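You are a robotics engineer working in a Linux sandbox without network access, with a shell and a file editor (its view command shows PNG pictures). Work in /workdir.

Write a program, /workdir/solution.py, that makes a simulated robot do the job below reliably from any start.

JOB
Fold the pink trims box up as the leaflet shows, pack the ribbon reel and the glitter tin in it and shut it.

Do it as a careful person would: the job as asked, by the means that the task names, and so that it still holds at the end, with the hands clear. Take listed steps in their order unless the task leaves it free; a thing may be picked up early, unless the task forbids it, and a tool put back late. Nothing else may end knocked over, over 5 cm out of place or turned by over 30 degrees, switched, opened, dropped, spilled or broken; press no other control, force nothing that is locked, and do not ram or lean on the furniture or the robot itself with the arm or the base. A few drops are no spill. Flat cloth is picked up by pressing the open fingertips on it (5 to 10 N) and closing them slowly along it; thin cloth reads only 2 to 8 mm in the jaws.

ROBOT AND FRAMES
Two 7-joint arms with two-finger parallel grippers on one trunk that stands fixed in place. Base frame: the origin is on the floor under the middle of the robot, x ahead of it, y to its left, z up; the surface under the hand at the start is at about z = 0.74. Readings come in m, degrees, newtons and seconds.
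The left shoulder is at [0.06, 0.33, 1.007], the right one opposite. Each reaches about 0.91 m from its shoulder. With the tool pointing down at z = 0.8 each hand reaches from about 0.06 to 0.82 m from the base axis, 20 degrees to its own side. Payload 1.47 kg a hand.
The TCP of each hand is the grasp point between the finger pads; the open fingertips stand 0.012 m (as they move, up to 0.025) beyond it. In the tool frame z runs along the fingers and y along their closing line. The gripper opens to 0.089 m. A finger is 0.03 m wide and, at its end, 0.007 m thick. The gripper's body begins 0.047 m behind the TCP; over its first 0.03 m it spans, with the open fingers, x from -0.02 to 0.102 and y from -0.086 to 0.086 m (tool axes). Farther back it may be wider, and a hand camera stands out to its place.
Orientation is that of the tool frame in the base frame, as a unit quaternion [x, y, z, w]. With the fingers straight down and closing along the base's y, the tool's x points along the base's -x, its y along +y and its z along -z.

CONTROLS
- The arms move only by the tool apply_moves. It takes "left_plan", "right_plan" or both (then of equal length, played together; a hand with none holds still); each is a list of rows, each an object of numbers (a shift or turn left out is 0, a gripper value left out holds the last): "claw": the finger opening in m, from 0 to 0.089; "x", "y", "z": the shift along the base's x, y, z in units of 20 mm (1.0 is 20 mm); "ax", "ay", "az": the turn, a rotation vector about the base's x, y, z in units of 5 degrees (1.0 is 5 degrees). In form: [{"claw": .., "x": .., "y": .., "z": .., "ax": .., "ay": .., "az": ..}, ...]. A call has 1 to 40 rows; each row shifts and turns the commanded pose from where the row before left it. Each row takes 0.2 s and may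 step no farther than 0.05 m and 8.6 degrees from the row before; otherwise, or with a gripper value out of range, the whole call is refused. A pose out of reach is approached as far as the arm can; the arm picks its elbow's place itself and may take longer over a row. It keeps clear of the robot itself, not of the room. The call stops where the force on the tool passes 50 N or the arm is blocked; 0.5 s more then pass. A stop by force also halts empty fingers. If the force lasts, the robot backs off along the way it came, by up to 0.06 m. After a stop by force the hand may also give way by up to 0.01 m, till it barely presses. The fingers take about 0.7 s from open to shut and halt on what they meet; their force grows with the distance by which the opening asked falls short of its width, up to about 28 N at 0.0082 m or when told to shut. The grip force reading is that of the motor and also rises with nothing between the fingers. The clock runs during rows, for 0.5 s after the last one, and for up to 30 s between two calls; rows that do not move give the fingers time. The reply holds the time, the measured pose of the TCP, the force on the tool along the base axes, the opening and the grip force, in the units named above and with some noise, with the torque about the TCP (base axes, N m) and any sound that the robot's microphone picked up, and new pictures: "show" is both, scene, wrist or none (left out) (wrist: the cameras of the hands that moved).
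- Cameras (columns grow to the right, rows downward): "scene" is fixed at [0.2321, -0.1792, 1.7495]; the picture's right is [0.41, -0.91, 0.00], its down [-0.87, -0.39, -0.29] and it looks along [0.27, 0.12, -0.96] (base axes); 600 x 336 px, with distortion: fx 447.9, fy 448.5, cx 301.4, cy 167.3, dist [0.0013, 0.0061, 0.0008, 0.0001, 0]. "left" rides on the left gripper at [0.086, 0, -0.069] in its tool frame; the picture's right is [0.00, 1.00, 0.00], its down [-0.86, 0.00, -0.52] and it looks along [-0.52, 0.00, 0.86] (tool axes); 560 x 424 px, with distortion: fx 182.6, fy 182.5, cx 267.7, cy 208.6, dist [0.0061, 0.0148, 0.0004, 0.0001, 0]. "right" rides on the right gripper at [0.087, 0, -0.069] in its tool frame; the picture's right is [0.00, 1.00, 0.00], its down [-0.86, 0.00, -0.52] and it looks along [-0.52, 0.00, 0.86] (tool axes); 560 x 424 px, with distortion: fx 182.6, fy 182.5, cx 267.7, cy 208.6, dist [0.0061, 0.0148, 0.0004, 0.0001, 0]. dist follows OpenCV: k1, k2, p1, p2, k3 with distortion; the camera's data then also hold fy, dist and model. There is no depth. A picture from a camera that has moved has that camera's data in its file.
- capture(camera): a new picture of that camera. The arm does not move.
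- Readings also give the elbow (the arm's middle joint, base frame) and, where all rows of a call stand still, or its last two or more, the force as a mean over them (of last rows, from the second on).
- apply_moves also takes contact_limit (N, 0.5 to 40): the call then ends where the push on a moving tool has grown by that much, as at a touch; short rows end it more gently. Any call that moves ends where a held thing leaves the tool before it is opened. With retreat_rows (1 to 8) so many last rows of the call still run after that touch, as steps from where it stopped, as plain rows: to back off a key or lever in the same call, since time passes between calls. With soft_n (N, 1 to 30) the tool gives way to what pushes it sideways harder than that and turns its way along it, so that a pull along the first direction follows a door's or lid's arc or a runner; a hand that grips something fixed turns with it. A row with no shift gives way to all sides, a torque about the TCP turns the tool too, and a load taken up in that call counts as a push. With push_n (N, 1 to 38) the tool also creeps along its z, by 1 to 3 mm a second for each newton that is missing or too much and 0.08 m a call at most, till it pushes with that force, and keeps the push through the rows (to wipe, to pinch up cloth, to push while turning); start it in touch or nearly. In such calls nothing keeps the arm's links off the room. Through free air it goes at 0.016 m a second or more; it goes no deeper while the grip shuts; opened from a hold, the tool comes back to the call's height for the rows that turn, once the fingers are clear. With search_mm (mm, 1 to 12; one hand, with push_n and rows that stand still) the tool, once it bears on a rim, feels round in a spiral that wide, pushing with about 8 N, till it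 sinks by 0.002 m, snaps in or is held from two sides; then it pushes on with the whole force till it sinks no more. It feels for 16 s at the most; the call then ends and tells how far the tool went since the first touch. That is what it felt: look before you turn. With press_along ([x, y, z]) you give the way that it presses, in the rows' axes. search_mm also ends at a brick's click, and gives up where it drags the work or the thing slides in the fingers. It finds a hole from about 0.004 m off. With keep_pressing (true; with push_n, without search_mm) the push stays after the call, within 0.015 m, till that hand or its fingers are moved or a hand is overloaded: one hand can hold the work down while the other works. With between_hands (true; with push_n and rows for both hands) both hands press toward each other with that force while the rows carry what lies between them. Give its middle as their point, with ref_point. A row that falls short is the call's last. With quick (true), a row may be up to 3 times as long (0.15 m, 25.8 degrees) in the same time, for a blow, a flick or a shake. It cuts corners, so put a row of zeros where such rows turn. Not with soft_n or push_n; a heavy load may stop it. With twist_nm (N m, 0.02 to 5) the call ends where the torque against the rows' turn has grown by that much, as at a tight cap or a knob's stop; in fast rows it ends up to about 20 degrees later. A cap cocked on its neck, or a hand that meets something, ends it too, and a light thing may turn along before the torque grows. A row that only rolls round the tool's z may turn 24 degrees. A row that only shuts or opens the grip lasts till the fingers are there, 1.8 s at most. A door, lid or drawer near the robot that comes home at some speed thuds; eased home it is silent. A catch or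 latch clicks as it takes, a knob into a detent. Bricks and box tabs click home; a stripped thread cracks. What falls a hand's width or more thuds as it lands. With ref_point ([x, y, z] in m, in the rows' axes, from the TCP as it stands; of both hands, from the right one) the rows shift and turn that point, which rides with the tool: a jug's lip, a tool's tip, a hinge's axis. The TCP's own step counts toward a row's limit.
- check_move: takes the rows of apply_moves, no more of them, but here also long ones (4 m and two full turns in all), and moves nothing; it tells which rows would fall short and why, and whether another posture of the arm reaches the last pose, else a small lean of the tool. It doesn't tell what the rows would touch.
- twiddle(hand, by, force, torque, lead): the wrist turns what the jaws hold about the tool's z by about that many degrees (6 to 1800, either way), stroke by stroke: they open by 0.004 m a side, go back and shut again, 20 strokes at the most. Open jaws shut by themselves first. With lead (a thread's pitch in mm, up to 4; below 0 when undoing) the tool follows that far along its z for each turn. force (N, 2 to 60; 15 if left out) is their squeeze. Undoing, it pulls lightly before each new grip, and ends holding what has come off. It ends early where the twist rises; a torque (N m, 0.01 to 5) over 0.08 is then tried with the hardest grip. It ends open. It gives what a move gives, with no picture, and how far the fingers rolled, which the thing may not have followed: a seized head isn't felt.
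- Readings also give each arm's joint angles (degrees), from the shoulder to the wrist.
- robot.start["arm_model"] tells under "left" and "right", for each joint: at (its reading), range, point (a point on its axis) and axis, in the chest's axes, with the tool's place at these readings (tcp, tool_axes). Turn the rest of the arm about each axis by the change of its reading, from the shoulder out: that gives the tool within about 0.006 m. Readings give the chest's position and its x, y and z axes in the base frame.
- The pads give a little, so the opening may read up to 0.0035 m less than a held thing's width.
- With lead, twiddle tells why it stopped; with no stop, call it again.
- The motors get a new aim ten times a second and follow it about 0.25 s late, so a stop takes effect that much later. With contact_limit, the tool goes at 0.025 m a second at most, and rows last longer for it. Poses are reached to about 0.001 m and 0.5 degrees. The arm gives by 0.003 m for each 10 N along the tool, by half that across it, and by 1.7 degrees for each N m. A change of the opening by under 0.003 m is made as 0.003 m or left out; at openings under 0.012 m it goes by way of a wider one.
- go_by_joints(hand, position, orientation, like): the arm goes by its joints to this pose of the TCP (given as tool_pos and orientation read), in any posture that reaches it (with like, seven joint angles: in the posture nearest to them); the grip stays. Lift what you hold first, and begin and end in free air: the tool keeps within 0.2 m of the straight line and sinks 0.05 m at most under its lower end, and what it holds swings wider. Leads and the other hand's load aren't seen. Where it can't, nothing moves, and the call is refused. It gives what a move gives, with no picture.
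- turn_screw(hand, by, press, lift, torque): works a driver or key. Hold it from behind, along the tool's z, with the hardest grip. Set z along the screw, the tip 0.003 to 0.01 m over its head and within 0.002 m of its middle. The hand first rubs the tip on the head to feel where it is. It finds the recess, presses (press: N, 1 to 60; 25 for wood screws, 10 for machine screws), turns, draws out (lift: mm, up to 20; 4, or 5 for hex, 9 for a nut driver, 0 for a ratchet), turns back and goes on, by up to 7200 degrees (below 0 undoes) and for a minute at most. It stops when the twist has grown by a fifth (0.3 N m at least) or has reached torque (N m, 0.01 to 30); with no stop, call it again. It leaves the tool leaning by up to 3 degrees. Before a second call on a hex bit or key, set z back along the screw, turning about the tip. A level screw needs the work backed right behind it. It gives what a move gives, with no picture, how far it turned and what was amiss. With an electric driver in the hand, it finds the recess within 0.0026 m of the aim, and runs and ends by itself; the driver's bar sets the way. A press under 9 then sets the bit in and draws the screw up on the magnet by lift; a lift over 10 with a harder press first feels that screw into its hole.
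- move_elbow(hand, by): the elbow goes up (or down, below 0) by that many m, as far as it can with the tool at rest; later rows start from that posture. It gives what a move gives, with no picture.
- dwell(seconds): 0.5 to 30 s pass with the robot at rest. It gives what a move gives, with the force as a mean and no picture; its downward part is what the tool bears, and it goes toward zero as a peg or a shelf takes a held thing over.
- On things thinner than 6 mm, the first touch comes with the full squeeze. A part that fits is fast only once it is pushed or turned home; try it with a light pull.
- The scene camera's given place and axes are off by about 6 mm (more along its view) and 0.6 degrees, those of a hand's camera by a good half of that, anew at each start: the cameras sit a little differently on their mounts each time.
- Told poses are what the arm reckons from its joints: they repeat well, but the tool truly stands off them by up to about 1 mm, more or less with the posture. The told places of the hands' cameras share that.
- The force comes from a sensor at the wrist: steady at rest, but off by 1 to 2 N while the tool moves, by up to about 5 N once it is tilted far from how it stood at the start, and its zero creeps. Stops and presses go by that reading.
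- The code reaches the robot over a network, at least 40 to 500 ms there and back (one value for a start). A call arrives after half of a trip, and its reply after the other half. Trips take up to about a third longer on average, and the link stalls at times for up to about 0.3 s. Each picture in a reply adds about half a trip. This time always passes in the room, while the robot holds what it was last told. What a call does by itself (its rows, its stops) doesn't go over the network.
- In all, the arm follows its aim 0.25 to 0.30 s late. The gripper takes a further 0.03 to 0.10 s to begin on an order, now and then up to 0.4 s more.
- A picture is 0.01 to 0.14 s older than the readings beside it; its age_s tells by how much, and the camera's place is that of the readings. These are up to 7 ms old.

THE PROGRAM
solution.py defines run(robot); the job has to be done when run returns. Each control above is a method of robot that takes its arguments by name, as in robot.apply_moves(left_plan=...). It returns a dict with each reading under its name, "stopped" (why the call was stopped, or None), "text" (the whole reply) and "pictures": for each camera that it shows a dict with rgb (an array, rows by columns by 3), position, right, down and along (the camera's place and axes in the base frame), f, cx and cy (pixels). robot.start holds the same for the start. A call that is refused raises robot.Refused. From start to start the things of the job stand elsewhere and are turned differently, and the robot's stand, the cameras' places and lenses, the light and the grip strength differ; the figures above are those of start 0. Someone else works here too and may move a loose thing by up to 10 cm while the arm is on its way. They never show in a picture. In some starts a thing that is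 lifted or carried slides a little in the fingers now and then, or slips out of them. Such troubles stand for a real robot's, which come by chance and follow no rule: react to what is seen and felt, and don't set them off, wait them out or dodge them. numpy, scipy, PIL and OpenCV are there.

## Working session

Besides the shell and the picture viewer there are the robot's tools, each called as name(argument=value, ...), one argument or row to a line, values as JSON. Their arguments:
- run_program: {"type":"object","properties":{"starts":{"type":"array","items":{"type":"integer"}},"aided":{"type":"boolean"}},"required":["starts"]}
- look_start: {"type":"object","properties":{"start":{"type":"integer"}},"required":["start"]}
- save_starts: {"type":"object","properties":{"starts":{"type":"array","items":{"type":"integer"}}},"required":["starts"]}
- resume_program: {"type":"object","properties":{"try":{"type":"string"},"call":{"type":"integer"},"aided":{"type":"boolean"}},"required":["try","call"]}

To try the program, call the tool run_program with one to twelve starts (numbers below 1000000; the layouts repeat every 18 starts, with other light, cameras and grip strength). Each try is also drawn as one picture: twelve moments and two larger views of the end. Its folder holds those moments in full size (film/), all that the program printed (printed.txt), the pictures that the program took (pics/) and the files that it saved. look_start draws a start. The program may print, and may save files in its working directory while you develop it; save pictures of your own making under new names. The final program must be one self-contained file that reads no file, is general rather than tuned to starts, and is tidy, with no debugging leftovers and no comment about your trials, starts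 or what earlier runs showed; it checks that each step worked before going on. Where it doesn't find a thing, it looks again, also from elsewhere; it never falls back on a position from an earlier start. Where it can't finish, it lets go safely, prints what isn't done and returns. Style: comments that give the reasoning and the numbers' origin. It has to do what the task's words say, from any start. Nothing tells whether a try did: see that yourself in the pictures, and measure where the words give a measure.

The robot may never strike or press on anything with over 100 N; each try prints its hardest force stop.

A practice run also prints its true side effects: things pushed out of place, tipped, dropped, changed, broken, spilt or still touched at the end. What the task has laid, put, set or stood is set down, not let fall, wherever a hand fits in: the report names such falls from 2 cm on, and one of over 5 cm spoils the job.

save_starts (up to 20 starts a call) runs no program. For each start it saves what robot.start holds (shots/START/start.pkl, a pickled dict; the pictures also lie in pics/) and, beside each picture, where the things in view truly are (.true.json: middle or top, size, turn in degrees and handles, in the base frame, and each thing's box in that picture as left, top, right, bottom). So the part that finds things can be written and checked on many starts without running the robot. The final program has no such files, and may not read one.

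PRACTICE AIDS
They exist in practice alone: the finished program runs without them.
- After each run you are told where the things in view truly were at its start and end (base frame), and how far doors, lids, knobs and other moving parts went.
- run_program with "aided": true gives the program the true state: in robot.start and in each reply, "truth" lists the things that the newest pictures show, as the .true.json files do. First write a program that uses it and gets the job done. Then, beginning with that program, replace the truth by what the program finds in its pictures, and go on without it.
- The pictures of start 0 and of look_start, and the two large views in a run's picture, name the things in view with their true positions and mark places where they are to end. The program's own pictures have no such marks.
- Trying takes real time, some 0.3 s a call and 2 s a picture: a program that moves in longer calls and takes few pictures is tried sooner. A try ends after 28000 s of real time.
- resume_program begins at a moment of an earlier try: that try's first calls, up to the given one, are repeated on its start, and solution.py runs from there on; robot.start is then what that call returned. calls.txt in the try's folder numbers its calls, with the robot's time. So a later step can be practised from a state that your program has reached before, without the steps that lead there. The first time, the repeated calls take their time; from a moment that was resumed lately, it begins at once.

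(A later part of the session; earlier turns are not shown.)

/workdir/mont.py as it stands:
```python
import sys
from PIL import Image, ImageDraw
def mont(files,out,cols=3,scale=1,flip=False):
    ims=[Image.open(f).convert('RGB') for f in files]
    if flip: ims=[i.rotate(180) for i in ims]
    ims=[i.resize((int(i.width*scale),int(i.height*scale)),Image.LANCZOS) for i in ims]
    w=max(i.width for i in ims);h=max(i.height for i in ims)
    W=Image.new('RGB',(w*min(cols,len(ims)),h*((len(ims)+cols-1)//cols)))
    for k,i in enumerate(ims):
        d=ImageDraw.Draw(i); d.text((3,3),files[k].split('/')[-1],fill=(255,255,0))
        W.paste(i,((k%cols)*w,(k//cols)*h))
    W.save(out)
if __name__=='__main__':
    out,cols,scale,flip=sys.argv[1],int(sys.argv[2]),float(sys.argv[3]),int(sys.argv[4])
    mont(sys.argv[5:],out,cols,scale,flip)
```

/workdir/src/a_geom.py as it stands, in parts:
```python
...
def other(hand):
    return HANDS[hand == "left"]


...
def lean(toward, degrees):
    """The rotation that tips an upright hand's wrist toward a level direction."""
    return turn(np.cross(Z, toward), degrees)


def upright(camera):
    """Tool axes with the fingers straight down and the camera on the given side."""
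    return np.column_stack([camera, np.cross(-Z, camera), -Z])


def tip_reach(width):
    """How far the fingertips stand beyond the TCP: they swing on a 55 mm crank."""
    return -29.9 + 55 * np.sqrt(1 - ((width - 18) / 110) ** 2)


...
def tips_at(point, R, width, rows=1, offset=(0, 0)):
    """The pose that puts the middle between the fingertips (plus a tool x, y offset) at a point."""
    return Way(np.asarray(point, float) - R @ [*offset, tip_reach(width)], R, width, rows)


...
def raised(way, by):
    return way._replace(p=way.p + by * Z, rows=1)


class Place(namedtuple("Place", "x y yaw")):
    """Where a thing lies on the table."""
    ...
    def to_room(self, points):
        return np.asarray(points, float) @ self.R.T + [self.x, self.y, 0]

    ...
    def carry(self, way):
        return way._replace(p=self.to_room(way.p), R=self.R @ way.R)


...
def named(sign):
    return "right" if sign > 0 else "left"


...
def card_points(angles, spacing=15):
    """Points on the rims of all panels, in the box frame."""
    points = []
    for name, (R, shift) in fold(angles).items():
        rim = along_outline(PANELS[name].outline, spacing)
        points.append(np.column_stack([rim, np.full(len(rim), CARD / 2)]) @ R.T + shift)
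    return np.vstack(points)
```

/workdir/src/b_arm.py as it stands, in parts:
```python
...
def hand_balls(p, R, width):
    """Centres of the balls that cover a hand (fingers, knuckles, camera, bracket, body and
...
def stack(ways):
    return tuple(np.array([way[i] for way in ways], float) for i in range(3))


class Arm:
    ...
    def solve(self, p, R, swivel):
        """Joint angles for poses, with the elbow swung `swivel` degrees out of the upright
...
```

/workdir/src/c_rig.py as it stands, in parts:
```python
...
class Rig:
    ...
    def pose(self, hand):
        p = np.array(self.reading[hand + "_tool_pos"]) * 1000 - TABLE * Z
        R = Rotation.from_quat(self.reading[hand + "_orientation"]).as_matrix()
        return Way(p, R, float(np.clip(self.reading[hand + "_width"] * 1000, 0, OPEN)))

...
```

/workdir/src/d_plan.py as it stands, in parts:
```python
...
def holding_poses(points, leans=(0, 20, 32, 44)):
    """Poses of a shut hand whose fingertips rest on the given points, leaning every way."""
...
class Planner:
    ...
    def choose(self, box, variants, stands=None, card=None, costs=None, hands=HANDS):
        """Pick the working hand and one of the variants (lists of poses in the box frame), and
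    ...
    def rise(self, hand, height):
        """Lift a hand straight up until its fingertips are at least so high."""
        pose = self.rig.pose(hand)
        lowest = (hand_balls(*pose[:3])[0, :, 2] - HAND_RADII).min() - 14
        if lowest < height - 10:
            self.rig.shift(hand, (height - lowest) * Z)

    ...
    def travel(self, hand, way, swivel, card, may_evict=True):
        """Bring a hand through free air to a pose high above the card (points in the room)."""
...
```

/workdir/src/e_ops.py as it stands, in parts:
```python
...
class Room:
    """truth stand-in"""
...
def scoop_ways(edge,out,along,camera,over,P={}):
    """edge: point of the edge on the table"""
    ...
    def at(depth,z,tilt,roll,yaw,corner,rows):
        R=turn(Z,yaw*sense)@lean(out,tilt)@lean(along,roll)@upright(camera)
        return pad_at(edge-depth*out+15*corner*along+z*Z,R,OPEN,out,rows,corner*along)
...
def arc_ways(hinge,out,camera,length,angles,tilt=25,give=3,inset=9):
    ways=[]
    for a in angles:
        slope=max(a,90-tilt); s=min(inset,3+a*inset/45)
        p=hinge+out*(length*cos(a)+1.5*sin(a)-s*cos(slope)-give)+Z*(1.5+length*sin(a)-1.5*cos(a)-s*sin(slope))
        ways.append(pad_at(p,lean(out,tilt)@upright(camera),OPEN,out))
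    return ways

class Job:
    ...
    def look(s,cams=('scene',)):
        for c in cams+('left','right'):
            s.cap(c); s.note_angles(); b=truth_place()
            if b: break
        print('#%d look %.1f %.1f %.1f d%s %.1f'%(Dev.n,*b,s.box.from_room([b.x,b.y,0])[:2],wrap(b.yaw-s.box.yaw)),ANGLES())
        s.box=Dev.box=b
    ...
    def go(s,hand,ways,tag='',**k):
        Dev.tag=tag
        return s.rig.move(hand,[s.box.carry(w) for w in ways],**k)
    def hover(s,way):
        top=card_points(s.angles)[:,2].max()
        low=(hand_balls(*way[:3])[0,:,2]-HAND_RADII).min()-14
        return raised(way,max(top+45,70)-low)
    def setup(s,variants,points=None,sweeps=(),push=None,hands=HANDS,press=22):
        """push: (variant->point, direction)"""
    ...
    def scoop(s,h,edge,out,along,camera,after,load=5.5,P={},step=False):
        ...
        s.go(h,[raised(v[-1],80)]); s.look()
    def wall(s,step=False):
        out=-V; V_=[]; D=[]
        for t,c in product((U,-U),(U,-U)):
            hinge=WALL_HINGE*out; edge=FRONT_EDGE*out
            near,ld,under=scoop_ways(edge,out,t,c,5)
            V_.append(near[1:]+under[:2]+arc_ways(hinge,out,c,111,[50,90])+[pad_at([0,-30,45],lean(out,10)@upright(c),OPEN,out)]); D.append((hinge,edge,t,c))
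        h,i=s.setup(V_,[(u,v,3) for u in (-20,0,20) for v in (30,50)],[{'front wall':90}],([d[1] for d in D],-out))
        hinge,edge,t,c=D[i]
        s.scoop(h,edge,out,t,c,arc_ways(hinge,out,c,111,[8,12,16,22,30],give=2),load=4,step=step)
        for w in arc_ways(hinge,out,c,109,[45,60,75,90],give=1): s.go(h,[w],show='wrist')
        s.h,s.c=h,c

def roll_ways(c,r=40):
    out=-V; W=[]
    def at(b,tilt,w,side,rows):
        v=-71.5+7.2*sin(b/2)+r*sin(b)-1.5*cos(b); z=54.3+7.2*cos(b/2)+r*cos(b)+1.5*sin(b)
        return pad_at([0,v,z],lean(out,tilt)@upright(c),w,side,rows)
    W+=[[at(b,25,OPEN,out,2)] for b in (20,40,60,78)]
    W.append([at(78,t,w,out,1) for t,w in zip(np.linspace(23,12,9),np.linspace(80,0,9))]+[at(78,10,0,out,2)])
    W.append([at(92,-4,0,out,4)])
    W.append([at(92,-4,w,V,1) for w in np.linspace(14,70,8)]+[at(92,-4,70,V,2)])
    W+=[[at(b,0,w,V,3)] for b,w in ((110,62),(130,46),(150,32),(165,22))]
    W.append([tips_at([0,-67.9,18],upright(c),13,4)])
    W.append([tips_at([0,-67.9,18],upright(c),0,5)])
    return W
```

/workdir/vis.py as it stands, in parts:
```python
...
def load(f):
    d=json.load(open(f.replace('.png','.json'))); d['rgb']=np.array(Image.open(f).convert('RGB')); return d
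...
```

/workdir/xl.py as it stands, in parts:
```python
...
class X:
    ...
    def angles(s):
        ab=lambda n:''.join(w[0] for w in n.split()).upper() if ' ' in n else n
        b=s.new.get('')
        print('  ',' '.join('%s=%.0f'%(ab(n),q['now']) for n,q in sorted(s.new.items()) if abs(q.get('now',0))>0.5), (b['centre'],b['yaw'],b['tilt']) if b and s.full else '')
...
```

resume_program(
  try="034_start0",
  call=139,
  aided=true,
)

```text
start 0: the program ran to its end; ended at 290 s after 15 calls; force stops 1, the hardest at 50 N; side effects: trims box is still touched; picture: runs/036_start0/film.png
truly, at the start (base frame, m): pink trims box middle [0.537, -0.191, 0.741], turned 168.0 degrees; ribbon reel middle [0.443, 0.145, 0.755], turned -130.0 degrees; pink trims box inside top [0.536, -0.193, 0.743], turned 168.0 degrees; glitter tin middle [0.512, 0.087, 0.754], turned -130.0 degrees; pink trims box left lid wing middle [0.6, -0.404, 0.741], turned to 0.0 degrees (shut 90.0, open 0.0); pink trims box lid middle [0.496, -0.378, 0.741], turned to 0.0 degrees (shut 90.0, open 0.0); pink trims box back wall middle [0.516, -0.287, 0.741], turned to -0.0 degrees (shut 90.0, open 0.0); pink trims box left back ear middle [0.631, -0.312, 0.741], turned to 0.0 degrees (shut 90.0, open 0.0); pink trims box lid flap middle [0.477, -0.465, 0.741], turned to 0.0 degrees (shut 90.0, open 0.0); pink trims box right lid wing middle [0.391, -0.359, 0.741], turned to 0.0 degrees (shut 90.0, open 0.0); pink trims box left side middle [0.652, -0.217, 0.741], turned to -0.0 degrees (shut 90.0, open 0.0); ribbon board middle [0.477, 0.116, 0.743], turned -130.0 degrees; pink trims box right back ear middle [0.4, -0.262, 0.741], turned to 0.0 degrees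 (shut 90.0, open 0.0); pink trims box right side middle [0.421, -0.166, 0.741], turned to -0.0 degrees (shut 90.0, open 0.0); trims box leaflet middle [0.807, -0.179, 0.873], turned -92.0 degrees; pink trims box right front ear middle [0.442, -0.071, 0.741], turned to -0.0 degrees (shut 90.0, open 0.0)
truly, at the end (base frame, m): pink trims box middle [0.459, -0.255, 0.741], turned -178.0 degrees; ribbon reel middle [0.443, 0.145, 0.755], turned -130.0 degrees; pink trims box inside top [0.459, -0.257, 0.743], turned -178.0 degrees; glitter tin middle [0.512, 0.087, 0.754], turned -130.0 degrees; pink trims box inner wall middle [0.454, -0.134, 0.81], turned to 1.4 degrees (shut 90.0, open 0.0); pink trims box left side middle [0.566, -0.252, 0.763], turned to 53.2 degrees (shut 90.0, open 0.0); pink trims box wall top middle [0.455, -0.145, 0.782], turned to 23.2 degrees (shut 90.0, open 0.0); pink trims box left back ear middle [0.545, -0.323, 0.78], turned to 85.0 degrees (shut 90.0, open 0.0); pink trims box front wall middle [0.456, -0.165, 0.76], turned to 44.9 degrees (shut 90.0, open 0.0); pink trims box back wall middle [0.462, -0.354, 0.741], turned to 0.0 degrees (shut 90.0, open 0.0); pink trims box right front ear middle [0.375, -0.189, 0.78], turned to 87.5 degrees (shut 90.0, open 0.0); pink trims box right back ear middle [0.38, -0.328, 0.78], turned to 86.8 degrees (shut 90.0, open 0.0); pink trims box right side middle [0.353, -0.259, 0.764], turned to 57.0 degrees (shut 90.0, open 0.0); pink trims box lid middle [0.465, -0.446, 0.741], turned to -0.0 degrees (shut 90.0, open 0.0); pink trims box left lid wing middle [0.573, -0.446, 0.742], turned to 0.0 degrees (shut 90.0, open 0.0); pink trims box right lid wing middle [0.359, -0.453, 0.742],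 turned to 0.1 degrees (shut 90.0, open 0.0)
truly, parts that move: pink trims box left lid wing turns from 90 (shut) to 0 (open) degrees: 0 at the start, 0 to 0 on the way, 0 at the end; pink trims box lid turns from 90 (shut) to 0 (open) degrees: 0 at the start, -0.1 to 0 on the way, -0 at the end; pink trims box back wall turns from 90 (shut) to 0 (open) degrees: -0 at the start, -0 to 0.2 on the way, 0 at the end; pink trims box left back ear turns from 90 (shut) to 0 (open) degrees: 0 at the start, 0 to 85.8 on the way, 85 at the end; pink trims box lid flap turns from 90 (shut) to 0 (open) degrees: 0 at the start, 0 to 0 on the way, 0 at the end; pink trims box right lid wing turns from 90 (shut) to 0 (open) degrees: 0 at the start, 0 to 0.1 on the way, 0.1 at the end; pink trims box left side turns from 90 (shut) to 0 (open) degrees: -0 at the start, -0 to 54.5 on the way, 53.2 at the end; pink trims box right back ear turns from 90 (shut) to 0 (open) degrees: 0 at the start, 0 to 87.8 on the way, 86.8 at the end
#140  l tip[  0.3 -17.8 118.5] e[ 0.4 -0.1  0.2] F[-0.3 -0.6  0.6] w89 FW=94 IW=6 LBE=86 LFE=98 LS=54 RBE=88 RFE=98 RS=64 WT=6
#141  l tip[ -1.   -9.7 115.2] e[-0.9 -5.4  3.8] F[  4.7 -14.5   9.7] w89 FW=98 IW=6 LBE=86 LFE=105 LS=54 RBE=88 RFE=107 RS=64 WT=7
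#142  l tip[ -2.3  -3.2 109.8] e[-2.2 -9.1  9.3] F[  7.7 -25.1  18.6] w89 FW=101 IW=4 LBE=86 LFE=109 LS=54 RBE=88 RFE=117 RS=62 WT=6
#143  l tip[ -4.2   0.1 107.7] e[ -4.  -11.3  19.5] F[ 0.6 -1.9  1.8] w89 FW=100 IW=3 LBE=86 LFE=107 LS=54 RBE=88 RFE=114 RS=60 WT=4 :: stops so far: 1, the hardest at 50 N stopped in row 2 (left hand): the force on the tool passed its limit at 50 N (the readings are from after the stop); the commanded pose is now the measured one
#144  l tip[ -1.6 -28.   70.3] e[-1.6 -0.3  1. ] F[-0.  -3.2  2.4] w5 FW=81 IW=-1 LBE=85 LFE=89 LS=53 RBE=87 RFE=88 RS=57 :: stops so far: 1, the hardest at 50 N
#145  l tip[ -1.7 -26.4  70. ] e[-1.8 -0.7 10.9] F[  4.  -12.7  17.8] w5 FW=79 IW=6 LBE=85 LFE=89 LS=53 RBE=87 RFE=88 RS=57 WT=7 :: stops so far: 1, the hardest at 50 N
#146  l tip[  0.4 -60.   61.7] e[ 0.5  0.9 -0.2] F[-0.3  0.7 -0.6] w70 FW=56 IW=1 LBE=85 LFE=89 LS=53 RBE=87 RFE=88 RS=57 WT=1 :: stops so far: 1, the hardest at 50 N
#147  l tip[  1.8 -56.8  45.6] e[ 1.8  1.4 -0.5] F[-0.1  0.9 -0.7] w62 FW=56 IW=1 LBE=85 LFE=89 LS=53 RBE=87 RFE=88 RS=57 WT=1 :: stops so far: 1, the hardest at 50 N
#148  l tip[  0.3 -55.   32.9] e[0.4 0.9 0.2] F[ 0.4 -0.3  0.5] w46 FW=56 IW=1 LBE=85 LFE=89 LS=53 RBE=87 RFE=88 RS=57 WT=1 :: stops so far: 1, the hardest at 50 N
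#149  l tip[ -0.6 -55.8  28. ] e[-0.4  2.8  5.7] F[-0.8  0.6  7. ] w31 FW=48 IW=11 LBE=85 LFE=89 LS=53 RBE=87 RFE=88 RS=57 WT=12 :: stops so far: 1, the hardest at 50 N
#150  l tip[  0.1 -57.   23. ] e[0.2 5.6 6. ] F[-0.1  2.8  6.9] w22 FW=37 IW=15 LBE=85 LFE=89 LS=53 RBE=87 RFE=88 RS=57 WT=28 :: stops so far: 1, the hardest at 50 N
#151  l tip[ -0.5 -61.1  23. ] e[-0.4  5.8  5.1] F[-2.3  6.1  4.8] w16 FW=34 IW=9 LBE=85 LFE=89 LS=53 RBE=87 RFE=88 RS=57 WT=43 :: stops so far: 1, the hardest at 50 N
#152  l tip[ -1.  -61.5  26.6] e[-1.   5.4  9.2] F[-0.8  2.2 10.1] w12 FW=38 IW=3 LBE=85 LFE=89 LS=53 RBE=87 RFE=88 RS=57 WT=49 :: stops so far: 1, the hardest at 50 N
#153  l tip[ -0.8 -61.7  27.6] e[-0.7  5.3  9.2] F[-0.4  0.9 -0.5] w40 :: stops so far: 1, the hardest at 50 N
#154  l tip[  0.8 -66.6  97.2] e[ 0.9  0.9 -1.2] F[ 0.3  0.6 -1.3] w40 FW=45 IW=1 LBE=85 LS=53 RBE=87 RFE=88 RS=57 WT=23 :: stops so far: 1, the hardest at 50 N
```

```bash
cd /workdir; cat > tmp/t3.py <<'E'
import sys; sys.path.insert(0,'/workdir/src')
from e_ops import *
import pickle,json
class RB: pass
def mk(n):
    rb=RB(); rb.start=pickle.load(open('/workdir/shots/%d/start.pkl'%n,'rb'))
    rig=Rig(rb)
    q=[q for q in json.load(open('/workdir/shots/%d/pics/000_scene.true.json'%n))['things'] if 'leaflet' in q['name']][0]
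    return rig,Planner(rig,Room(q))
if __name__=='__main__':
    rig,P=mk(0)
    box=Place(455,-206,180)
    ang={'left side':65,'right side':65,**{f'{a} {b} ear':88 for a in('left','right') for b in('front','back')}}
    card=card_points({**ang,'front wall':90}); card=card[card[:,2]>12]
    stands=holding_poses([(0,v,3) for v in (30,50)])
    p,R,w=stack(stands); pr,Rr=box.to_room(p),box.R@R
    hb=hand_balls(pr,Rr,w)
    g=np.sqrt(((hb[:,:,None]-box.to_room(card))**2).sum(-1)).min(-1)-HAND_RADII
    j,e=rig.arms['right'].solve(pr,Rr,0)
    for i in range(len(p)):
        if R[i,1,2]<-0.5 and abs(R[i,0,2])<0.1 and (abs(R[i,0,0])>0.99 or abs(R[i,0,0])<0.01): print((p[i]+25*R[i,:,2]).round(),(R[i,:,2]*100).round(),(R[i,:,0]*100).round(),g[i].round(),(hb[i,2:,2]-HAND_RADII[2:]).min().round(),j[i].round(),e[i].round())
E
python3 tmp/t3.py
```

```text
[ 0. 25.  5.] [ -0. -53. -85.] [100.  -0.  -0.] [ 37.  31.  43.  32.  -0.  33.  24.  42.  76. 114. 156.] 42.0 [  0.  14.   0. 140.  55.  40. 133.] 51.0
[-0. 17. 10.] [ -0. -53. -85.] [  0.  85. -53.] [ 36.  36.  14.  14.  58.  67.  26.  44.  77. 115. 156.] 23.0 [  2.  13.   0. 140.  55.  40.  44.] 51.0
[-0. 25.  5.] [ -0. -53. -85.] [-100.    0.   -0.] [ 31.  37.  32.  43.  -0.  33.  24.  42.  76. 114. 156.] 42.0 [  0.  14.   0. 140.  55.  40. -47.] 51.0
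[-0. 17. 10.] [ -0. -53. -85.] [ -0. -85.  53.] [ 36.  36.  14.  14.  48.  86.  26.  44.  77. 115. 156.] 61.0 [   2.   13.    0.  140.   55.   40. -136.] 49.0
[ 0. 26.  6.] [ -0. -69. -72.] [100.  -0.  -0.] [ 33.  29.  37.  32.   3.  36.  25.  44.  77. 116. 157.] 28.0 [ -7.  19.   0. 136.  61.  52. 121.] 55.0
[-0. 19. 13.] [ -0. -69. -72.] [  0.  72. -69.] [ 31.  31.  11.  11.  63.  73.  25.  43.  77. 115. 157.] -1.0 [ -6.  18.   0. 137.  62.  52.  33.] 54.0
[-0. 26.  6.] [ -0. -69. -72.] [-100.    0.   -0.] [ 29.  33.  32.  37.   3.  36.  25.  44.  77. 116. 157.] 28.0 [ -7.  19.   0. 136.  61.  52. -59.] 55.0
[-0. 19. 13.] [ -0. -69. -72.] [ -0. -72.  69.] [ 31.  31.  11.  11.  76.  76.  25.  43.  77. 115. 157.] 50.0 [  -6.   18.    0.  137.   62.   52. -147.] 38.0
[ 0. 45.  5.] [ -0. -53. -85.] [100.  -0.  -0.] [ 26.  24.  39.  43.  11.  45.  31.  51.  86. 124. 166.] 42.0 [ -3.  14.   0. 139.  53.  42. 132.] 52.0
[-0. 37. 10.] [ -0. -53. -85.] [  0.  85. -53.] [ 23.  23.  15.  15.  76.  83.  30.  51.  85. 124. 166.] 23.0 [ -2.  13.   0. 140.  53.  42.  43.] 51.0
[-0. 45.  5.] [ -0. -53. -85.] [-100.    0.   -0.] [ 24.  26.  43.  39.  11.  45.  31.  51.  86. 124. 166.] 42.0 [ -3.  14.   0. 139.  53.  42. -48.] 52.0
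[-0. 37. 10.] [ -0. -53. -85.] [ -0. -85.  53.] [ 23.  23.  15.  15.  67.  81.  30.  51.  85. 124. 166.] 61.0 [  -2.   13.    0.  140.   53.   42. -137.] 48.0
[ 0. 46.  6.] [ -0. -69. -72.] [100.  -0.  -0.] [ 24.  24.  39.  46.  22.  53.  36.  58.  92. 130. 172.] 28.0 [-10.  20.   0. 136.  59.  53. 121.] 55.0
[-0. 39. 13.] [ -0. -69. -72.] [  0.  72. -69.] [ 20.  20.  20.  20.  81.  91.  34.  56.  90. 129. 171.] -1.0 [ -9.  18.   0. 136.  59.  53.  32.] 55.0
[-0. 46.  6.] [ -0. -69. -72.] [-100.    0.   -0.] [ 24.  24.  46.  39.  22.  53.  36.  58.  92. 130. 172.] 28.0 [-10.  20.   0. 136.  59.  53. -59.] 55.0
[-0. 39. 13.] [ -0. -69. -72.] [ -0. -72.  69.] [ 20.  20.  20.  20.  74.  78.  34.  56.  90. 129. 171.] 50.0 [  -9.   18.    0.  136.   59.   53. -148.] 37.0
```

```bash
cd /workdir; python3 - <<'E'
s=open('src/e_ops.py').read()
a=s.index('    def wall(s'); b=s.index('def roll_ways')
s=s[:a]+'''    def wall(s,step=False):
        out=-V; V_=[]; D=[]
        for t,c in product((U,-U),(U,-U)):
            hinge=WALL_HINGE*out; edge=FRONT_EDGE*out
            near,ld,under=scoop_ways(edge,out,t,c,5)
            V_.append(near[1:]+under[:2]+arc_ways(hinge,out,c,111,[50,90])+[w[-1] for w in roll_ways(c)][1::2]); D.append((hinge,edge,t,c))
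        h,i=s.setup(V_,[(u,v,3) for u in (-20,0,20) for v in (30,50)],[{'front wall':90},{'front wall':90,'inner wall':90}],([d[1] for d in D],-out))
        hinge,edge,t,c=D[i]
        s.scoop(h,edge,out,t,c,arc_ways(hinge,out,c,111,[8,12,16,22,30],give=2),load=4)
        s.go(h,arc_ways(hinge,out,c,109,[45,60,75,90],give=1),show='wrist')
        s.h,s.c=h,c

'''+s[b:]
s=s.replace("W+=[[at(b,25,OPEN,out,2)] for b in (20,40,60,78)]","W+=[[at(b,25,w,out,2)] for b,w in ((20,80),(40,70),(60,60),(78,50))]").replace("zip(np.linspace(23,12,9),np.linspace(80,0,9))","zip(np.linspace(23,12,6),np.linspace(42,0,6))")
open('src/e_ops.py','w').write(s)
E
cat > solution.py <<'E'
import sys,os; sys.path.insert(0,'/workdir/src')
from e_ops import *
def run(robot):
    j=Job(robot,115); j.wall(); h=j.h
    W=roll_ways(j.c)
    for w in W:
        if not j.go(h,w,show='wrist',contact_limit=20): return
    w=W[-1][0]
    j.go(h,[w._replace(width=40,rows=4)]); j.go(h,[raised(w,80)._replace(width=40)],show='both')
E
```

```text
(no output)
```

resume_program(
  try="034_start0",
  call=115,
  aided=true,
)

```text
start 0: the program ran to its end; ended at 281 s after 29 calls; force stops 0; side effects: trims box is still touched; trims box inner is still touched; picture: runs/037_start0/film.png
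truly, at the start (base frame, m): pink trims box middle [0.537, -0.191, 0.741], turned 168.0 degrees; ribbon reel middle [0.443, 0.145, 0.755], turned -130.0 degrees; pink trims box inside top [0.536, -0.193, 0.743], turned 168.0 degrees; glitter tin middle [0.512, 0.087, 0.754], turned -130.0 degrees; pink trims box left lid wing middle [0.6, -0.404, 0.741], turned to 0.0 degrees (shut 90.0, open 0.0); pink trims box lid middle [0.496, -0.378, 0.741], turned to 0.0 degrees (shut 90.0, open 0.0); pink trims box back wall middle [0.516, -0.287, 0.741], turned to -0.0 degrees (shut 90.0, open 0.0); pink trims box left back ear middle [0.631, -0.312, 0.741], turned to 0.0 degrees (shut 90.0, open 0.0); pink trims box lid flap middle [0.477, -0.465, 0.741], turned to 0.0 degrees (shut 90.0, open 0.0); pink trims box right lid wing middle [0.391, -0.359, 0.741], turned to 0.0 degrees (shut 90.0, open 0.0); pink trims box left side middle [0.652, -0.217, 0.741], turned to -0.0 degrees (shut 90.0, open 0.0); ribbon board middle [0.477, 0.116, 0.743], turned -130.0 degrees; pink trims box right back ear middle [0.4, -0.262, 0.741], turned to 0.0 degrees (shut 90.0, open 0.0); pink trims box right side middle [0.421, -0.166, 0.741], turned to -0.0 degrees (shut 90.0, open 0.0); trims box leaflet middle [0.807, -0.179, 0.873], turned -92.0 degrees; pink trims box right front ear middle [0.442, -0.071, 0.741], turned to -0.0 degrees (shut 90.0, open 0.0)
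truly, at the end (base frame, m): pink trims box middle [0.455, -0.207, 0.741], turned 180.0 degrees; ribbon reel middle [0.443, 0.145, 0.755], turned -130.0 degrees; pink trims box inside top [0.455, -0.209, 0.743], turned 180.0 degrees; glitter tin middle [0.512, 0.087, 0.754], turned -130.0 degrees; pink trims box inner wall middle [0.456, -0.123, 0.826], turned to 1.8 degrees (shut 90.0, open 0.0); pink trims box back wall middle [0.455, -0.305, 0.741], turned to 0.1 degrees (shut 90.0, open 0.0); pink trims box wall top middle [0.456, -0.125, 0.797], turned to 6.2 degrees (shut 90.0, open 0.0); pink trims box right back ear middle [0.37, -0.276, 0.78], turned to 87.7 degrees (shut 90.0, open 0.0); pink trims box left back ear middle [0.539, -0.278, 0.78], turned to 85.8 degrees (shut 90.0, open 0.0); pink trims box front wall middle [0.455, -0.13, 0.768], turned to 78.5 degrees (shut 90.0, open 0.0); pink trims box right front ear middle [0.371, -0.138, 0.78], turned to 88.1 degrees (shut 90.0, open 0.0); pink trims box left front ear middle [0.54, -0.139, 0.78], turned to 89.3 degrees (shut 90.0, open 0.0); pink trims box right side middle [0.347, -0.207, 0.762], turned to 51.8 degrees (shut 90.0, open 0.0); pink trims box left side middle [0.563, -0.207, 0.763], turned to 52.7 degrees (shut 90.0, open 0.0); pink trims box lid middle [0.455, -0.398, 0.742], turned to -0.1 degrees (shut 90.0, open 0.0); pink trims box right lid wing middle [0.348, -0.401, 0.742], turned to 0.0 degrees (shut 90.0, open 0.0)
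truly, parts that move: pink trims box left lid wing turns from 90 (shut) to 0 (open) degrees: 0 at the start, 0 to 0 on the way, 0 at the end; pink trims box lid turns from 90 (shut) to 0 (open) degrees: 0 at the start, -0.1 to 0 on the way, -0.1 at the end; pink trims box back wall turns from 90 (shut) to 0 (open) degrees: -0 at the start, -0 to 0.2 on the way, 0.1 at the end; pink trims box left back ear turns from 90 (shut) to 0 (open) degrees: 0 at the start, 0 to 161.2 on the way, 85.8 at the end; pink trims box lid flap turns from 90 (shut) to 0 (open) degrees: 0 at the start, 0 to 0 on the way, 0 at the end; pink trims box right lid wing turns from 90 (shut) to 0 (open) degrees: 0 at the start, 0 to 0 on the way, 0 at the end; pink trims box left side turns from 90 (shut) to 0 (open) degrees: -0 at the start, -0 to 85.7 on the way, 52.7 at the end; pink trims box right back ear turns from 90 (shut) to 0 (open) degrees: 0 at the start, 0 to 161.7 on the way, 87.7 at the end
plan left var 3 sw -35 0 score 28 stand [ 0.  45.4  5.1] z[ -0. -53. -85.] x[100.  -0.  -0.]
#122 hold r tip[-0.2 46.   3.9] e[-4.   0.5  0.1] F[ 0.3  0.6 20. ] w0
#125 look 454.9 -206.6 180.0 d[-0.3 -0. ] 0.2 LBE=86 LFE=89 LS=66 RBE=88 RFE=88 RS=64
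#127 load l tip[  -3.5 -140.6    8.5] e[ 0.2 -3.7 -0.1] F[ 1.5 -4.9  1.4] w89
#128 scoop l tip[   0.6 -125.2   65.1] e[ 0.5 -2.8 -1.2] F[ 0.5 -2.9 -0.7] w89 FW=19 IW=10 LBE=86 LFE=89 LS=66 RBE=88 RFE=88 RS=64 WT=11
#129  l tip[  0.7 -31.8 120.8] e[ 0.6 -0.   0.4] F[ 0.3 -0.5 -0.3] w89 FW=84 IW=6 LBE=86 LFE=89 LS=66 RBE=88 RFE=88 RS=64 WT=7
#130  l tip[  0.4 -22.9 116.7] e[ 0.4 -1.1  0.1] F[-0.7 -1.  -0.8] w80 FW=92 IW=6 LBE=86 LFE=95 LS=66 RBE=88 RFE=96 RS=64 WT=7
#131  l tip[ -0.5 -13.6 108.6] e[-0.6 -0.6  0.9] F[-1.  -1.   1.1] w71 FW=98 IW=8 LBE=86 LFE=112 LS=65 RBE=88 RFE=108 RS=63 WT=10
#132  l tip[ 0.6 -7.  96.3] e[ 0.6 -0.2  1.7] F[-0.3 -0.9  2.6] w60 FW=106 IW=12 LBE=86 LFE=135 LS=62 RBE=88 RFE=132 RS=61 WT=14
#133  l tip[ 0.7 -5.9 83.3] e[ 0.7 -0.3  2.9] F[ 0.1 -1.2  2.9] w51 FW=111 IW=13 LBE=86 LFE=150 LS=60 RBE=88 RFE=146 RS=58 WT=17
#134  l tip[  0.5 -20.2  83.9] e[ 0.5  7.5 14.9] F[ 0.9  5.8 15.2] w12 FW=104 IW=12 LBE=86 LFE=122 LS=55 RBE=88 RFE=122 RS=55 WT=23
#135  l tip[  0.3 -22.3  70.2] e[ 0.4  4.2 11.4] F[-0.9  2.9 13.4] w12 FW=92 IW=10 LBE=86 LFE=124 LS=56 RBE=88 RFE=124 RS=55 WT=57
#136  l tip[  0.1 -61.4  62.1] e[ 0.  -0.1  0.2] F[-0.3  0.7 -0.9] w70 FW=63 IW=2 LBE=86 LFE=89 LS=57 RBE=88 RFE=88 RS=57 WT=31
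#137  l tip[  0.8 -58.6  46.1] e[ 0.7 -0.1  0. ] F[-0.4 -0.4 -0.3] w62 FW=72 IW=1 LBE=86 LFE=89 LS=57 RBE=88 RFE=88 RS=57 WT=31
#138  l tip[  0.3 -55.5  37.2] e[0.2 1.  4.4] F[ 1.9 -1.2  5.6] w47 FW=84 IW=1 LBE=86 LFE=91 LS=57 RBE=88 RFE=91 RS=57 WT=29
#139  l tip[  0.  -55.3  37.7] e[ 0.1  4.1 15.2] F[ 6.2 -3.3 21.5] w34 FW=92 IW=-3 LBE=86 LFE=98 LS=57 RBE=88 RFE=98 RS=57 WT=17
#140  l tip[ -0.2 -54.8  37.6] e[-0.1  8.6 20.7] F[ 6.2  1.  27.3] w22 FW=102 IW=-8 LBE=86 LFE=115 LS=56 RBE=88 RFE=114 RS=56 WT=2
#141  l tip[ -0.3 -57.4  34.8] e[-0.2  9.9 16.9] F[ 2.5  4.7 20.8] w14 FW=113 IW=-7 LBE=86 LFE=145 LS=53 RBE=88 RFE=143 RS=52 WT=-23
#142  l tip[ -0.4 -60.4  37.9] e[-0.3  7.2 20.3] F[ 8.3 -2.2 27.8] w6 FW=105 IW=1 LBE=86 LFE=121 LS=53 RBE=88 RFE=120 RS=52 WT=-17
#144  l tip[  0.7 -68.4  98. ] e[ 0.6 -0.5 -0.4] F[-0.4  0.3 -1. ] w40 FW=78 IW=2 LBE=86 LFE=89 LS=53 RBE=88 RFE=88 RS=52 WT=6
```

```bash
cd /workdir
python3 - <<'E'
s=open('src/e_ops.py').read()
a=s.index('def roll_ways')
s=s[:a]+'''    def pinch_setup(s,variants,vs=(0,20),toward=V,leans=(20,32,44),sweeps=(),sides=(1,-1),hands=HANDS):
        variants=[[s.hover(v[0])]+v for v in variants]; best=None
        for sg in sides:
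            stands=[tips_at([SIDE_HINGE*sg,v,22],lean(toward,t)@upright(c),0) for v in vs for t in leans for c in (V,-V)]
            ang={**s.angles,named(sg)+' side':90}
            card=np.vstack([card_points({**ang,**a}) for a in ({},*sweeps)]); card=card[(card[:,2]>12)&((np.abs(card[:,0]-SIDE_HINGE*sg)>5)|(np.abs(card[:,1])>66))]
            p=s.plan.choose(s.box,variants,stands,card,None,hands)
            if best is None or p.score>best.score: best=p
        p=best
        print('plan',p.worker,'var',p.variant,'sw',p.swivel,p.stand_swivel,'score %.0f'%p.score,'stand %s z%s x%s'%(p.stand.p+p.stand.R[:,2]*25,(p.stand.R[:,2]*100).round(),(p.stand.R[:,0]*100).round()))
        w,h=p.worker,other(p.worker)
        for hand in HANDS: s.plan.rise(hand,card_points(s.angles)[:,2].max()+45)
        tip=p.stand.p+p.stand.R[:,2]*tip_reach(0); op=tips_at(tip,p.stand.R,66)
        s.plan.travel(h,s.box.carry(s.hover(op)),p.stand_swivel,s.card()); s.look()
        s.go(h,[op]); s.go(h,[tips_at(tip,op.R,w_) for w_ in (54,42,30,18)]+[p.stand._replace(rows=3)],'pinch')
        s.plan.travel(w,s.box.carry(variants[p.variant][0]),p.swivel,s.card(),False)
        s.look()
        return w,p.variant
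    def roll(s,step=False):
        out=-V; V_=[]; D=[]
        for c in (U,-U):
            V_.append(arc_ways(-71.5*V,out,c,109,[35,90])+[w[-1] for w in roll_ways(c)][1::2]); D.append(c)
        h,i=s.pinch_setup(V_,sweeps=[{'front wall':90},{'front wall':90,'inner wall':90}]); c=D[i]
        a=s.angles['front wall']
        w0=arc_ways(-71.5*V,out,c,111,[a-3],give=-8)
        s.go(h,w0+arc_ways(-71.5*V,out,c,109,np.linspace(a+3,90,5),give=1),show='wrist')
        W=roll_ways(c)
        for w in W:
            if not s.go(h,w,show='wrist',contact_limit=15): return
        w=W[-1][0]
        s.go(h,[w._replace(width=40,rows=4)]); s.go(h,[raised(w,80)._replace(width=40)],show='both')

'''+s[a:]
s=s.replace("""        s.h,s.c=h,c
""","""        back=arc_ways(hinge,out,c,109,[75,60,45,30],give=-3)
        s.go(h,back+[raised(back[-1],70)]); s.look()
""")
open('src/e_ops.py','w').write(s)
E
cat > solution.py <<'E'
import sys,os; sys.path.insert(0,'/workdir/src')
from e_ops import *
def run(robot):
    j=Job(robot,129); h='left'
    c=np.sign(j.rig.pose(h).R[:,0]@j.box.R@U)*U
    back=arc_ways(-71.5*V,-V,c,109,[75,60,45,30],give=-3)
    j.go(h,back+[raised(back[-1],70)]); j.look()
    j.roll()
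E
```

```text
(no output)
```

resume_program(
  try="037_start0",
  call=129,
  aided=true,
)

```text
start 0: the program ran to its end; ended at 290 s after 22 calls; force stops 0; side effects: trims box front is still touched; trims box left side is still touched; trims box inner is still touched; picture: runs/038_start0/film.png
truly, at the start (base frame, m): pink trims box middle [0.537, -0.191, 0.741], turned 168.0 degrees; ribbon reel middle [0.443, 0.145, 0.755], turned -130.0 degrees; pink trims box inside top [0.536, -0.193, 0.743], turned 168.0 degrees; glitter tin middle [0.512, 0.087, 0.754], turned -130.0 degrees; pink trims box left lid wing middle [0.6, -0.404, 0.741], turned to 0.0 degrees (shut 90.0, open 0.0); pink trims box lid middle [0.496, -0.378, 0.741], turned to 0.0 degrees (shut 90.0, open 0.0); pink trims box back wall middle [0.516, -0.287, 0.741], turned to -0.0 degrees (shut 90.0, open 0.0); pink trims box left back ear middle [0.631, -0.312, 0.741], turned to 0.0 degrees (shut 90.0, open 0.0); pink trims box lid flap middle [0.477, -0.465, 0.741], turned to 0.0 degrees (shut 90.0, open 0.0); pink trims box right lid wing middle [0.391, -0.359, 0.741], turned to 0.0 degrees (shut 90.0, open 0.0); pink trims box left side middle [0.652, -0.217, 0.741], turned to -0.0 degrees (shut 90.0, open 0.0); ribbon board middle [0.477, 0.116, 0.743], turned -130.0 degrees; pink trims box right back ear middle [0.4, -0.262, 0.741], turned to 0.0 degrees (shut 90.0, open 0.0); pink trims box right side middle [0.421, -0.166, 0.741], turned to -0.0 degrees (shut 90.0, open 0.0); trims box leaflet middle [0.807, -0.179, 0.873], turned -92.0 degrees; pink trims box right front ear middle [0.442, -0.071, 0.741], turned to -0.0 degrees (shut 90.0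, open 0.0)
truly, at the end (base frame, m): pink trims box middle [0.453, -0.21, 0.742], turned -180.0 degrees; ribbon reel middle [0.443, 0.145, 0.755], turned -130.0 degrees; pink trims box inside top [0.453, -0.211, 0.743], turned -180.0 degrees; glitter tin middle [0.512, 0.087, 0.754], turned -130.0 degrees; pink trims box wall top middle [0.453, -0.142, 0.796], turned to 67.4 degrees (shut 90.0, open 0.0); pink trims box inner wall middle [0.453, -0.17, 0.804], turned to 6.7 degrees (shut 90.0, open 0.0); pink trims box front wall middle [0.453, -0.138, 0.768], turned to 90.5 degrees (shut 90.0, open 0.0); pink trims box left side middle [0.545, -0.209, 0.768], turned to 89.8 degrees (shut 90.0, open 0.0); pink trims box left back ear middle [0.516, -0.28, 0.768], turned to 85.7 degrees (shut 90.0, open 0.0); pink trims box left front ear middle [0.515, -0.142, 0.768], turned to 92.0 degrees (shut 90.0, open 0.0); pink trims box right front ear middle [0.378, -0.158, 0.774], turned to 121.8 degrees (shut 90.0, open 0.0); pink trims box back wall middle [0.454, -0.308, 0.742], turned to -0.0 degrees (shut 90.0, open 0.0); pink trims box right side middle [0.355, -0.211, 0.767], turned to 74.3 degrees (shut 90.0, open 0.0); pink trims box right back ear middle [0.383, -0.28, 0.775], turned to 87.5 degrees (shut 90.0, open 0.0); pink trims box lid middle [0.455, -0.401, 0.742], turned to 0.0 degrees (shut 90.0, open 0.0); pink trims box right lid wing middle [0.348, -0.405, 0.742], turned to 0.0 degrees (shut 90.0, open 0.0)
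truly, parts that move: pink trims box left lid wing turns from 90 (shut) to 0 (open) degrees: 0 at the start, 0 to 0 on the way, 0 at the end; pink trims box lid turns from 90 (shut) to 0 (open) degrees: 0 at the start, -0.1 to 0 on the way, 0 at the end; pink trims box back wall turns from 90 (shut) to 0 (open) degrees: -0 at the start, -0 to 0.1 on the way, -0 at the end; pink trims box left back ear turns from 90 (shut) to 0 (open) degrees: 0 at the start, 0 to 85.8 on the way, 85.7 at the end; pink trims box lid flap turns from 90 (shut) to 0 (open) degrees: 0 at the start, 0 to 0 on the way, 0 at the end; pink trims box right lid wing turns from 90 (shut) to 0 (open) degrees: 0 at the start, 0 to 0 on the way, 0 at the end; pink trims box left side turns from 90 (shut) to 0 (open) degrees: -0 at the start, -0 to 89.8 on the way, 89.8 at the end; pink trims box right back ear turns from 90 (shut) to 0 (open) degrees: 0 at the start, 0 to 87.8 on the way, 87.5 at the end
#131 look 455.2 -207.0 180.0 d[0. 0.] 0.0 FW=40 IW=1 LBE=86 LFE=89 LS=66 RBE=88 RFE=88 RS=64 WT=1
plan left var 1 sw 0 0 score 31 stand [-91.5  19.7  21.5] z[  0. -53. -85.] x[  0.  85. -53.]
#136 look 454.2 -207.2 180.0 d[1.  0.1] -0.0 FW=40 IW=1 LBE=86 LFE=89 LS=66 RBE=88 RFE=88 RS=64 WT=1
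#138 pinch r tip[-91.4  20.1  23.3] e[0.  0.3 1.5] F[1.1 0.3 3.2] w3
#140 look 453.4 -207.7 -179.8 d[0.8 0.6] 0.2 FW=39 IW=1 LBE=86 LFE=89 LS=90 RBE=88 RFE=88 RS=63 WT=1
#141  l tip[ -0.1 -31.7 120.4] e[-0.2  0.1  0. ] F[ 0.4 -0.5 -0.5] w89 FW=87 IW=4 LBE=86 LFE=89 LS=90 RBE=88 RFE=88 RS=63 WT=4
#142  l tip[ -0.2 -22.4 116.4] e[-0.3 -0.6 -0.2] F[-0.5 -1.4 -0.6] w80 FW=90 IW=7 LBE=86 LFE=90 LS=90 RBE=88 RFE=93 RS=63 WT=9
#143  l tip[ -0.1 -13.7 109.8] e[-0.2 -0.8  2. ] F[-0.3 -2.3  2.2] w71 FW=91 IW=13 LBE=86 LFE=94 LS=90 RBE=88 RFE=98 RS=63 WT=19
#144  l tip[-0.  -5.9 97.9] e[0.1 1.  3.2] F[ 0.3 -1.5  2.9] w60 FW=91 IW=14 LBE=86 LFE=98 LS=90 RBE=88 RFE=106 RS=64 WT=38
#145  l tip[-0.3 -4.5 84.1] e[-0.1  1.   3.8] F[ 0.2 -1.7  3.9] w51 FW=91 IW=14 LBE=86 LFE=99 LS=90 RBE=88 RFE=118 RS=67 WT=54
#146  l tip[  0.3 -26.7  72.8] e[0.3 1.4 3.2] F[0.1 0.1 4.1] w0 FW=91 IW=11 LBE=86 LFE=93 LS=90 RBE=88 RFE=119 RS=69 WT=58
#147  l tip[  0.3 -24.2  64.9] e[0.3 2.  5.4] F[ 1.2 -1.7  7. ] w0 FW=91 IW=12 LBE=86 LFE=104 LS=90 RBE=88 RFE=130 RS=75 WT=67
#148  l tip[  0.5 -58.7  65.8] e[0.6 2.4 3.7] F[0.4 2.1 4.4] w71 FW=90 IW=11 LBE=86 LFE=90 LS=90 RBE=88 RFE=127 RS=74 WT=68
#149  l tip[ -0.5 -54.4  53.3] e[-0.4  3.8  6.6] F[-0.1  3.   6.5] w64 FW=87 IW=11 LBE=86 LFE=90 LS=90 RBE=88 RFE=125 RS=75 WT=72
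#150  l tip[ -0.9 -54.6  38.2] e[-0.8  1.7  5. ] F[-0.1  0.5  5.7] w49 FW=90 IW=9 LBE=86 LFE=90 LS=90 RBE=88 RFE=129 RS=77 WT=73
#151  l tip[ -2.4 -60.9  33.5] e[-2.2 -1.6 11. ] F[ 1.2 -2.3  3.1] w35 FW=90 IW=7 LBE=86 LFE=92 LS=90 RBE=88 RFE=122 RS=74 WT=67 :: stopped in row 3 (left hand): TOUCH
```

```bash
cd /workdir; python3 mont.py tmp/m.png 3 0.8 0 $(ls runs/038_start0/pics/*left.png | tail -6)
```

```text
(no output)
```

View /workdir/tmp/m.png

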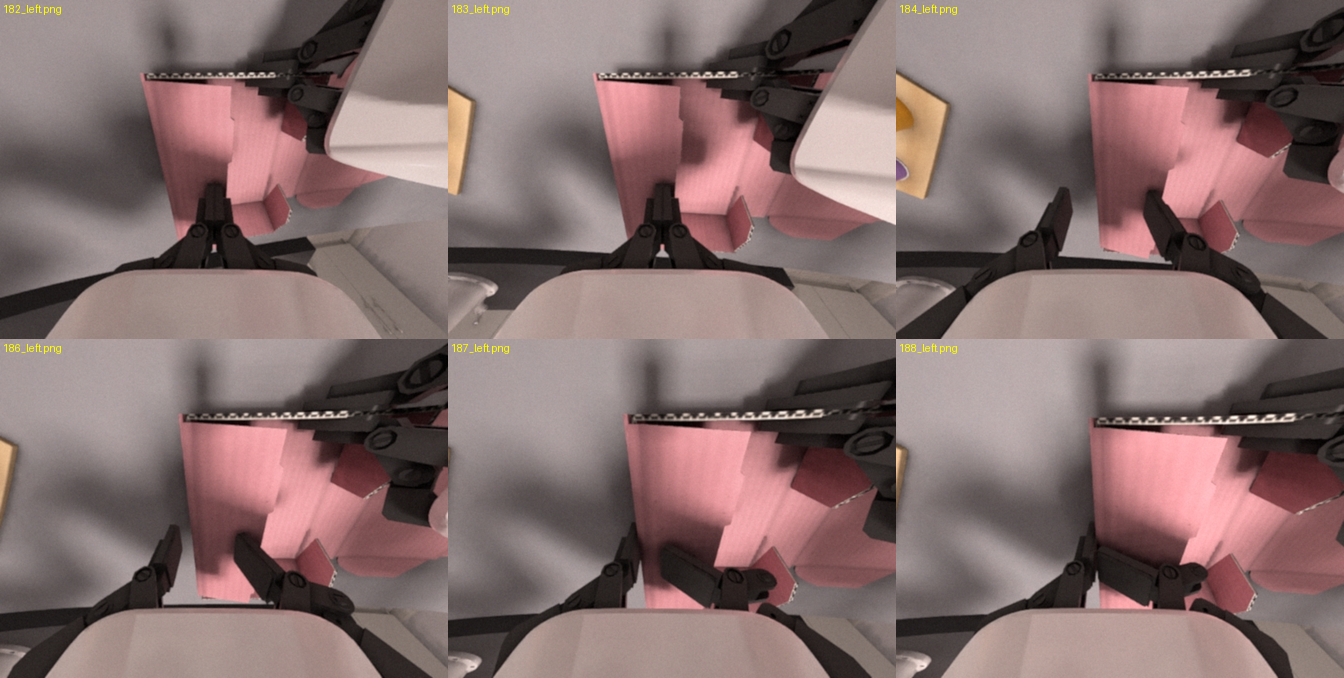

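```bash
cd /workdir
python3 - <<'E'
s=open('src/e_ops.py').read()
a=s.index('    def roll(s')
s=s[:a]+'''    def roll(s,step=False):
        V_=[]; D=[]
        for c in (V,-V):
            V_.append(roll_ways(c,40)[::2]); D.append(c)
        h,i=s.pinch_setup(V_,sweeps=[{'front wall':90},{'front wall':90,'inner wall':90}]); c=D[i]
        W=roll_ways(c,s.angles['front wall'])
        s.go(h,W[:2])
        for w in W[2:]:
            if not s.go(h,[w],show='wrist',contact_limit=15): return
        s.go(h,[w._replace(p=w.p+15*V,rows=3)],show='wrist'); s.go(h,[w._replace(p=w.p+15*V+80*Z)],show='both')

def roll_ways(c,a0,u=0):
    out=-V; W=[]
    def tip(v,z,tilt,edge,rows=2):
        R=lean(out,tilt)@upright(c)
        return tips_at([u,v,z],R,0,rows,(15*edge*np.sign(R[1,0]),0))
    def flap(b,r): return -71.5+7.2*sin(min(90,0.8*b))+r*sin(b)-1.5*cos(b), 54.3+7.2*cos(min(90,0.8*b))+r*cos(b)+1.5*sin(b)
    W.append(tip(-71.5-111*cos(a0)-8,111*sin(a0)-16,20,1))
    for a in (60,75,90): W.append(tip(-71.5-98*cos(a)-1.5,98*sin(a)-3,20*(a<90)+10*(a==90),1))
    for b in (25,50): W.append(tip(*flap(b,40),5,1))
    W.append(tip(-15,76,0,1))
    for b,t in ((90,0),(105,0),(120,0),(135,-3),(150,-6),(165,-8),(175,-8),(180,-8)): W.append(tip(*flap(b,40),t,-1))
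    for d in (2,4,6): W.append(W[-1]._replace(p=W[-1].p-2*V))
    return W
'''
s=s.replace("V_.append(near[1:]+under[:2]+arc_ways(hinge,out,c,111,[50,90])+[w[-1] for w in roll_ways(c)][1::2])","V_.append(near[1:]+under[:2]+arc_ways(hinge,out,c,111,[50,90]))")
open('src/e_ops.py','w').write(s)
E
cat > solution.py <<'E'
import sys,os; sys.path.insert(0,'/workdir/src')
from e_ops import *
def run(robot):
    j=Job(robot,131); j.roll()
E
```

```text
(no output)
```

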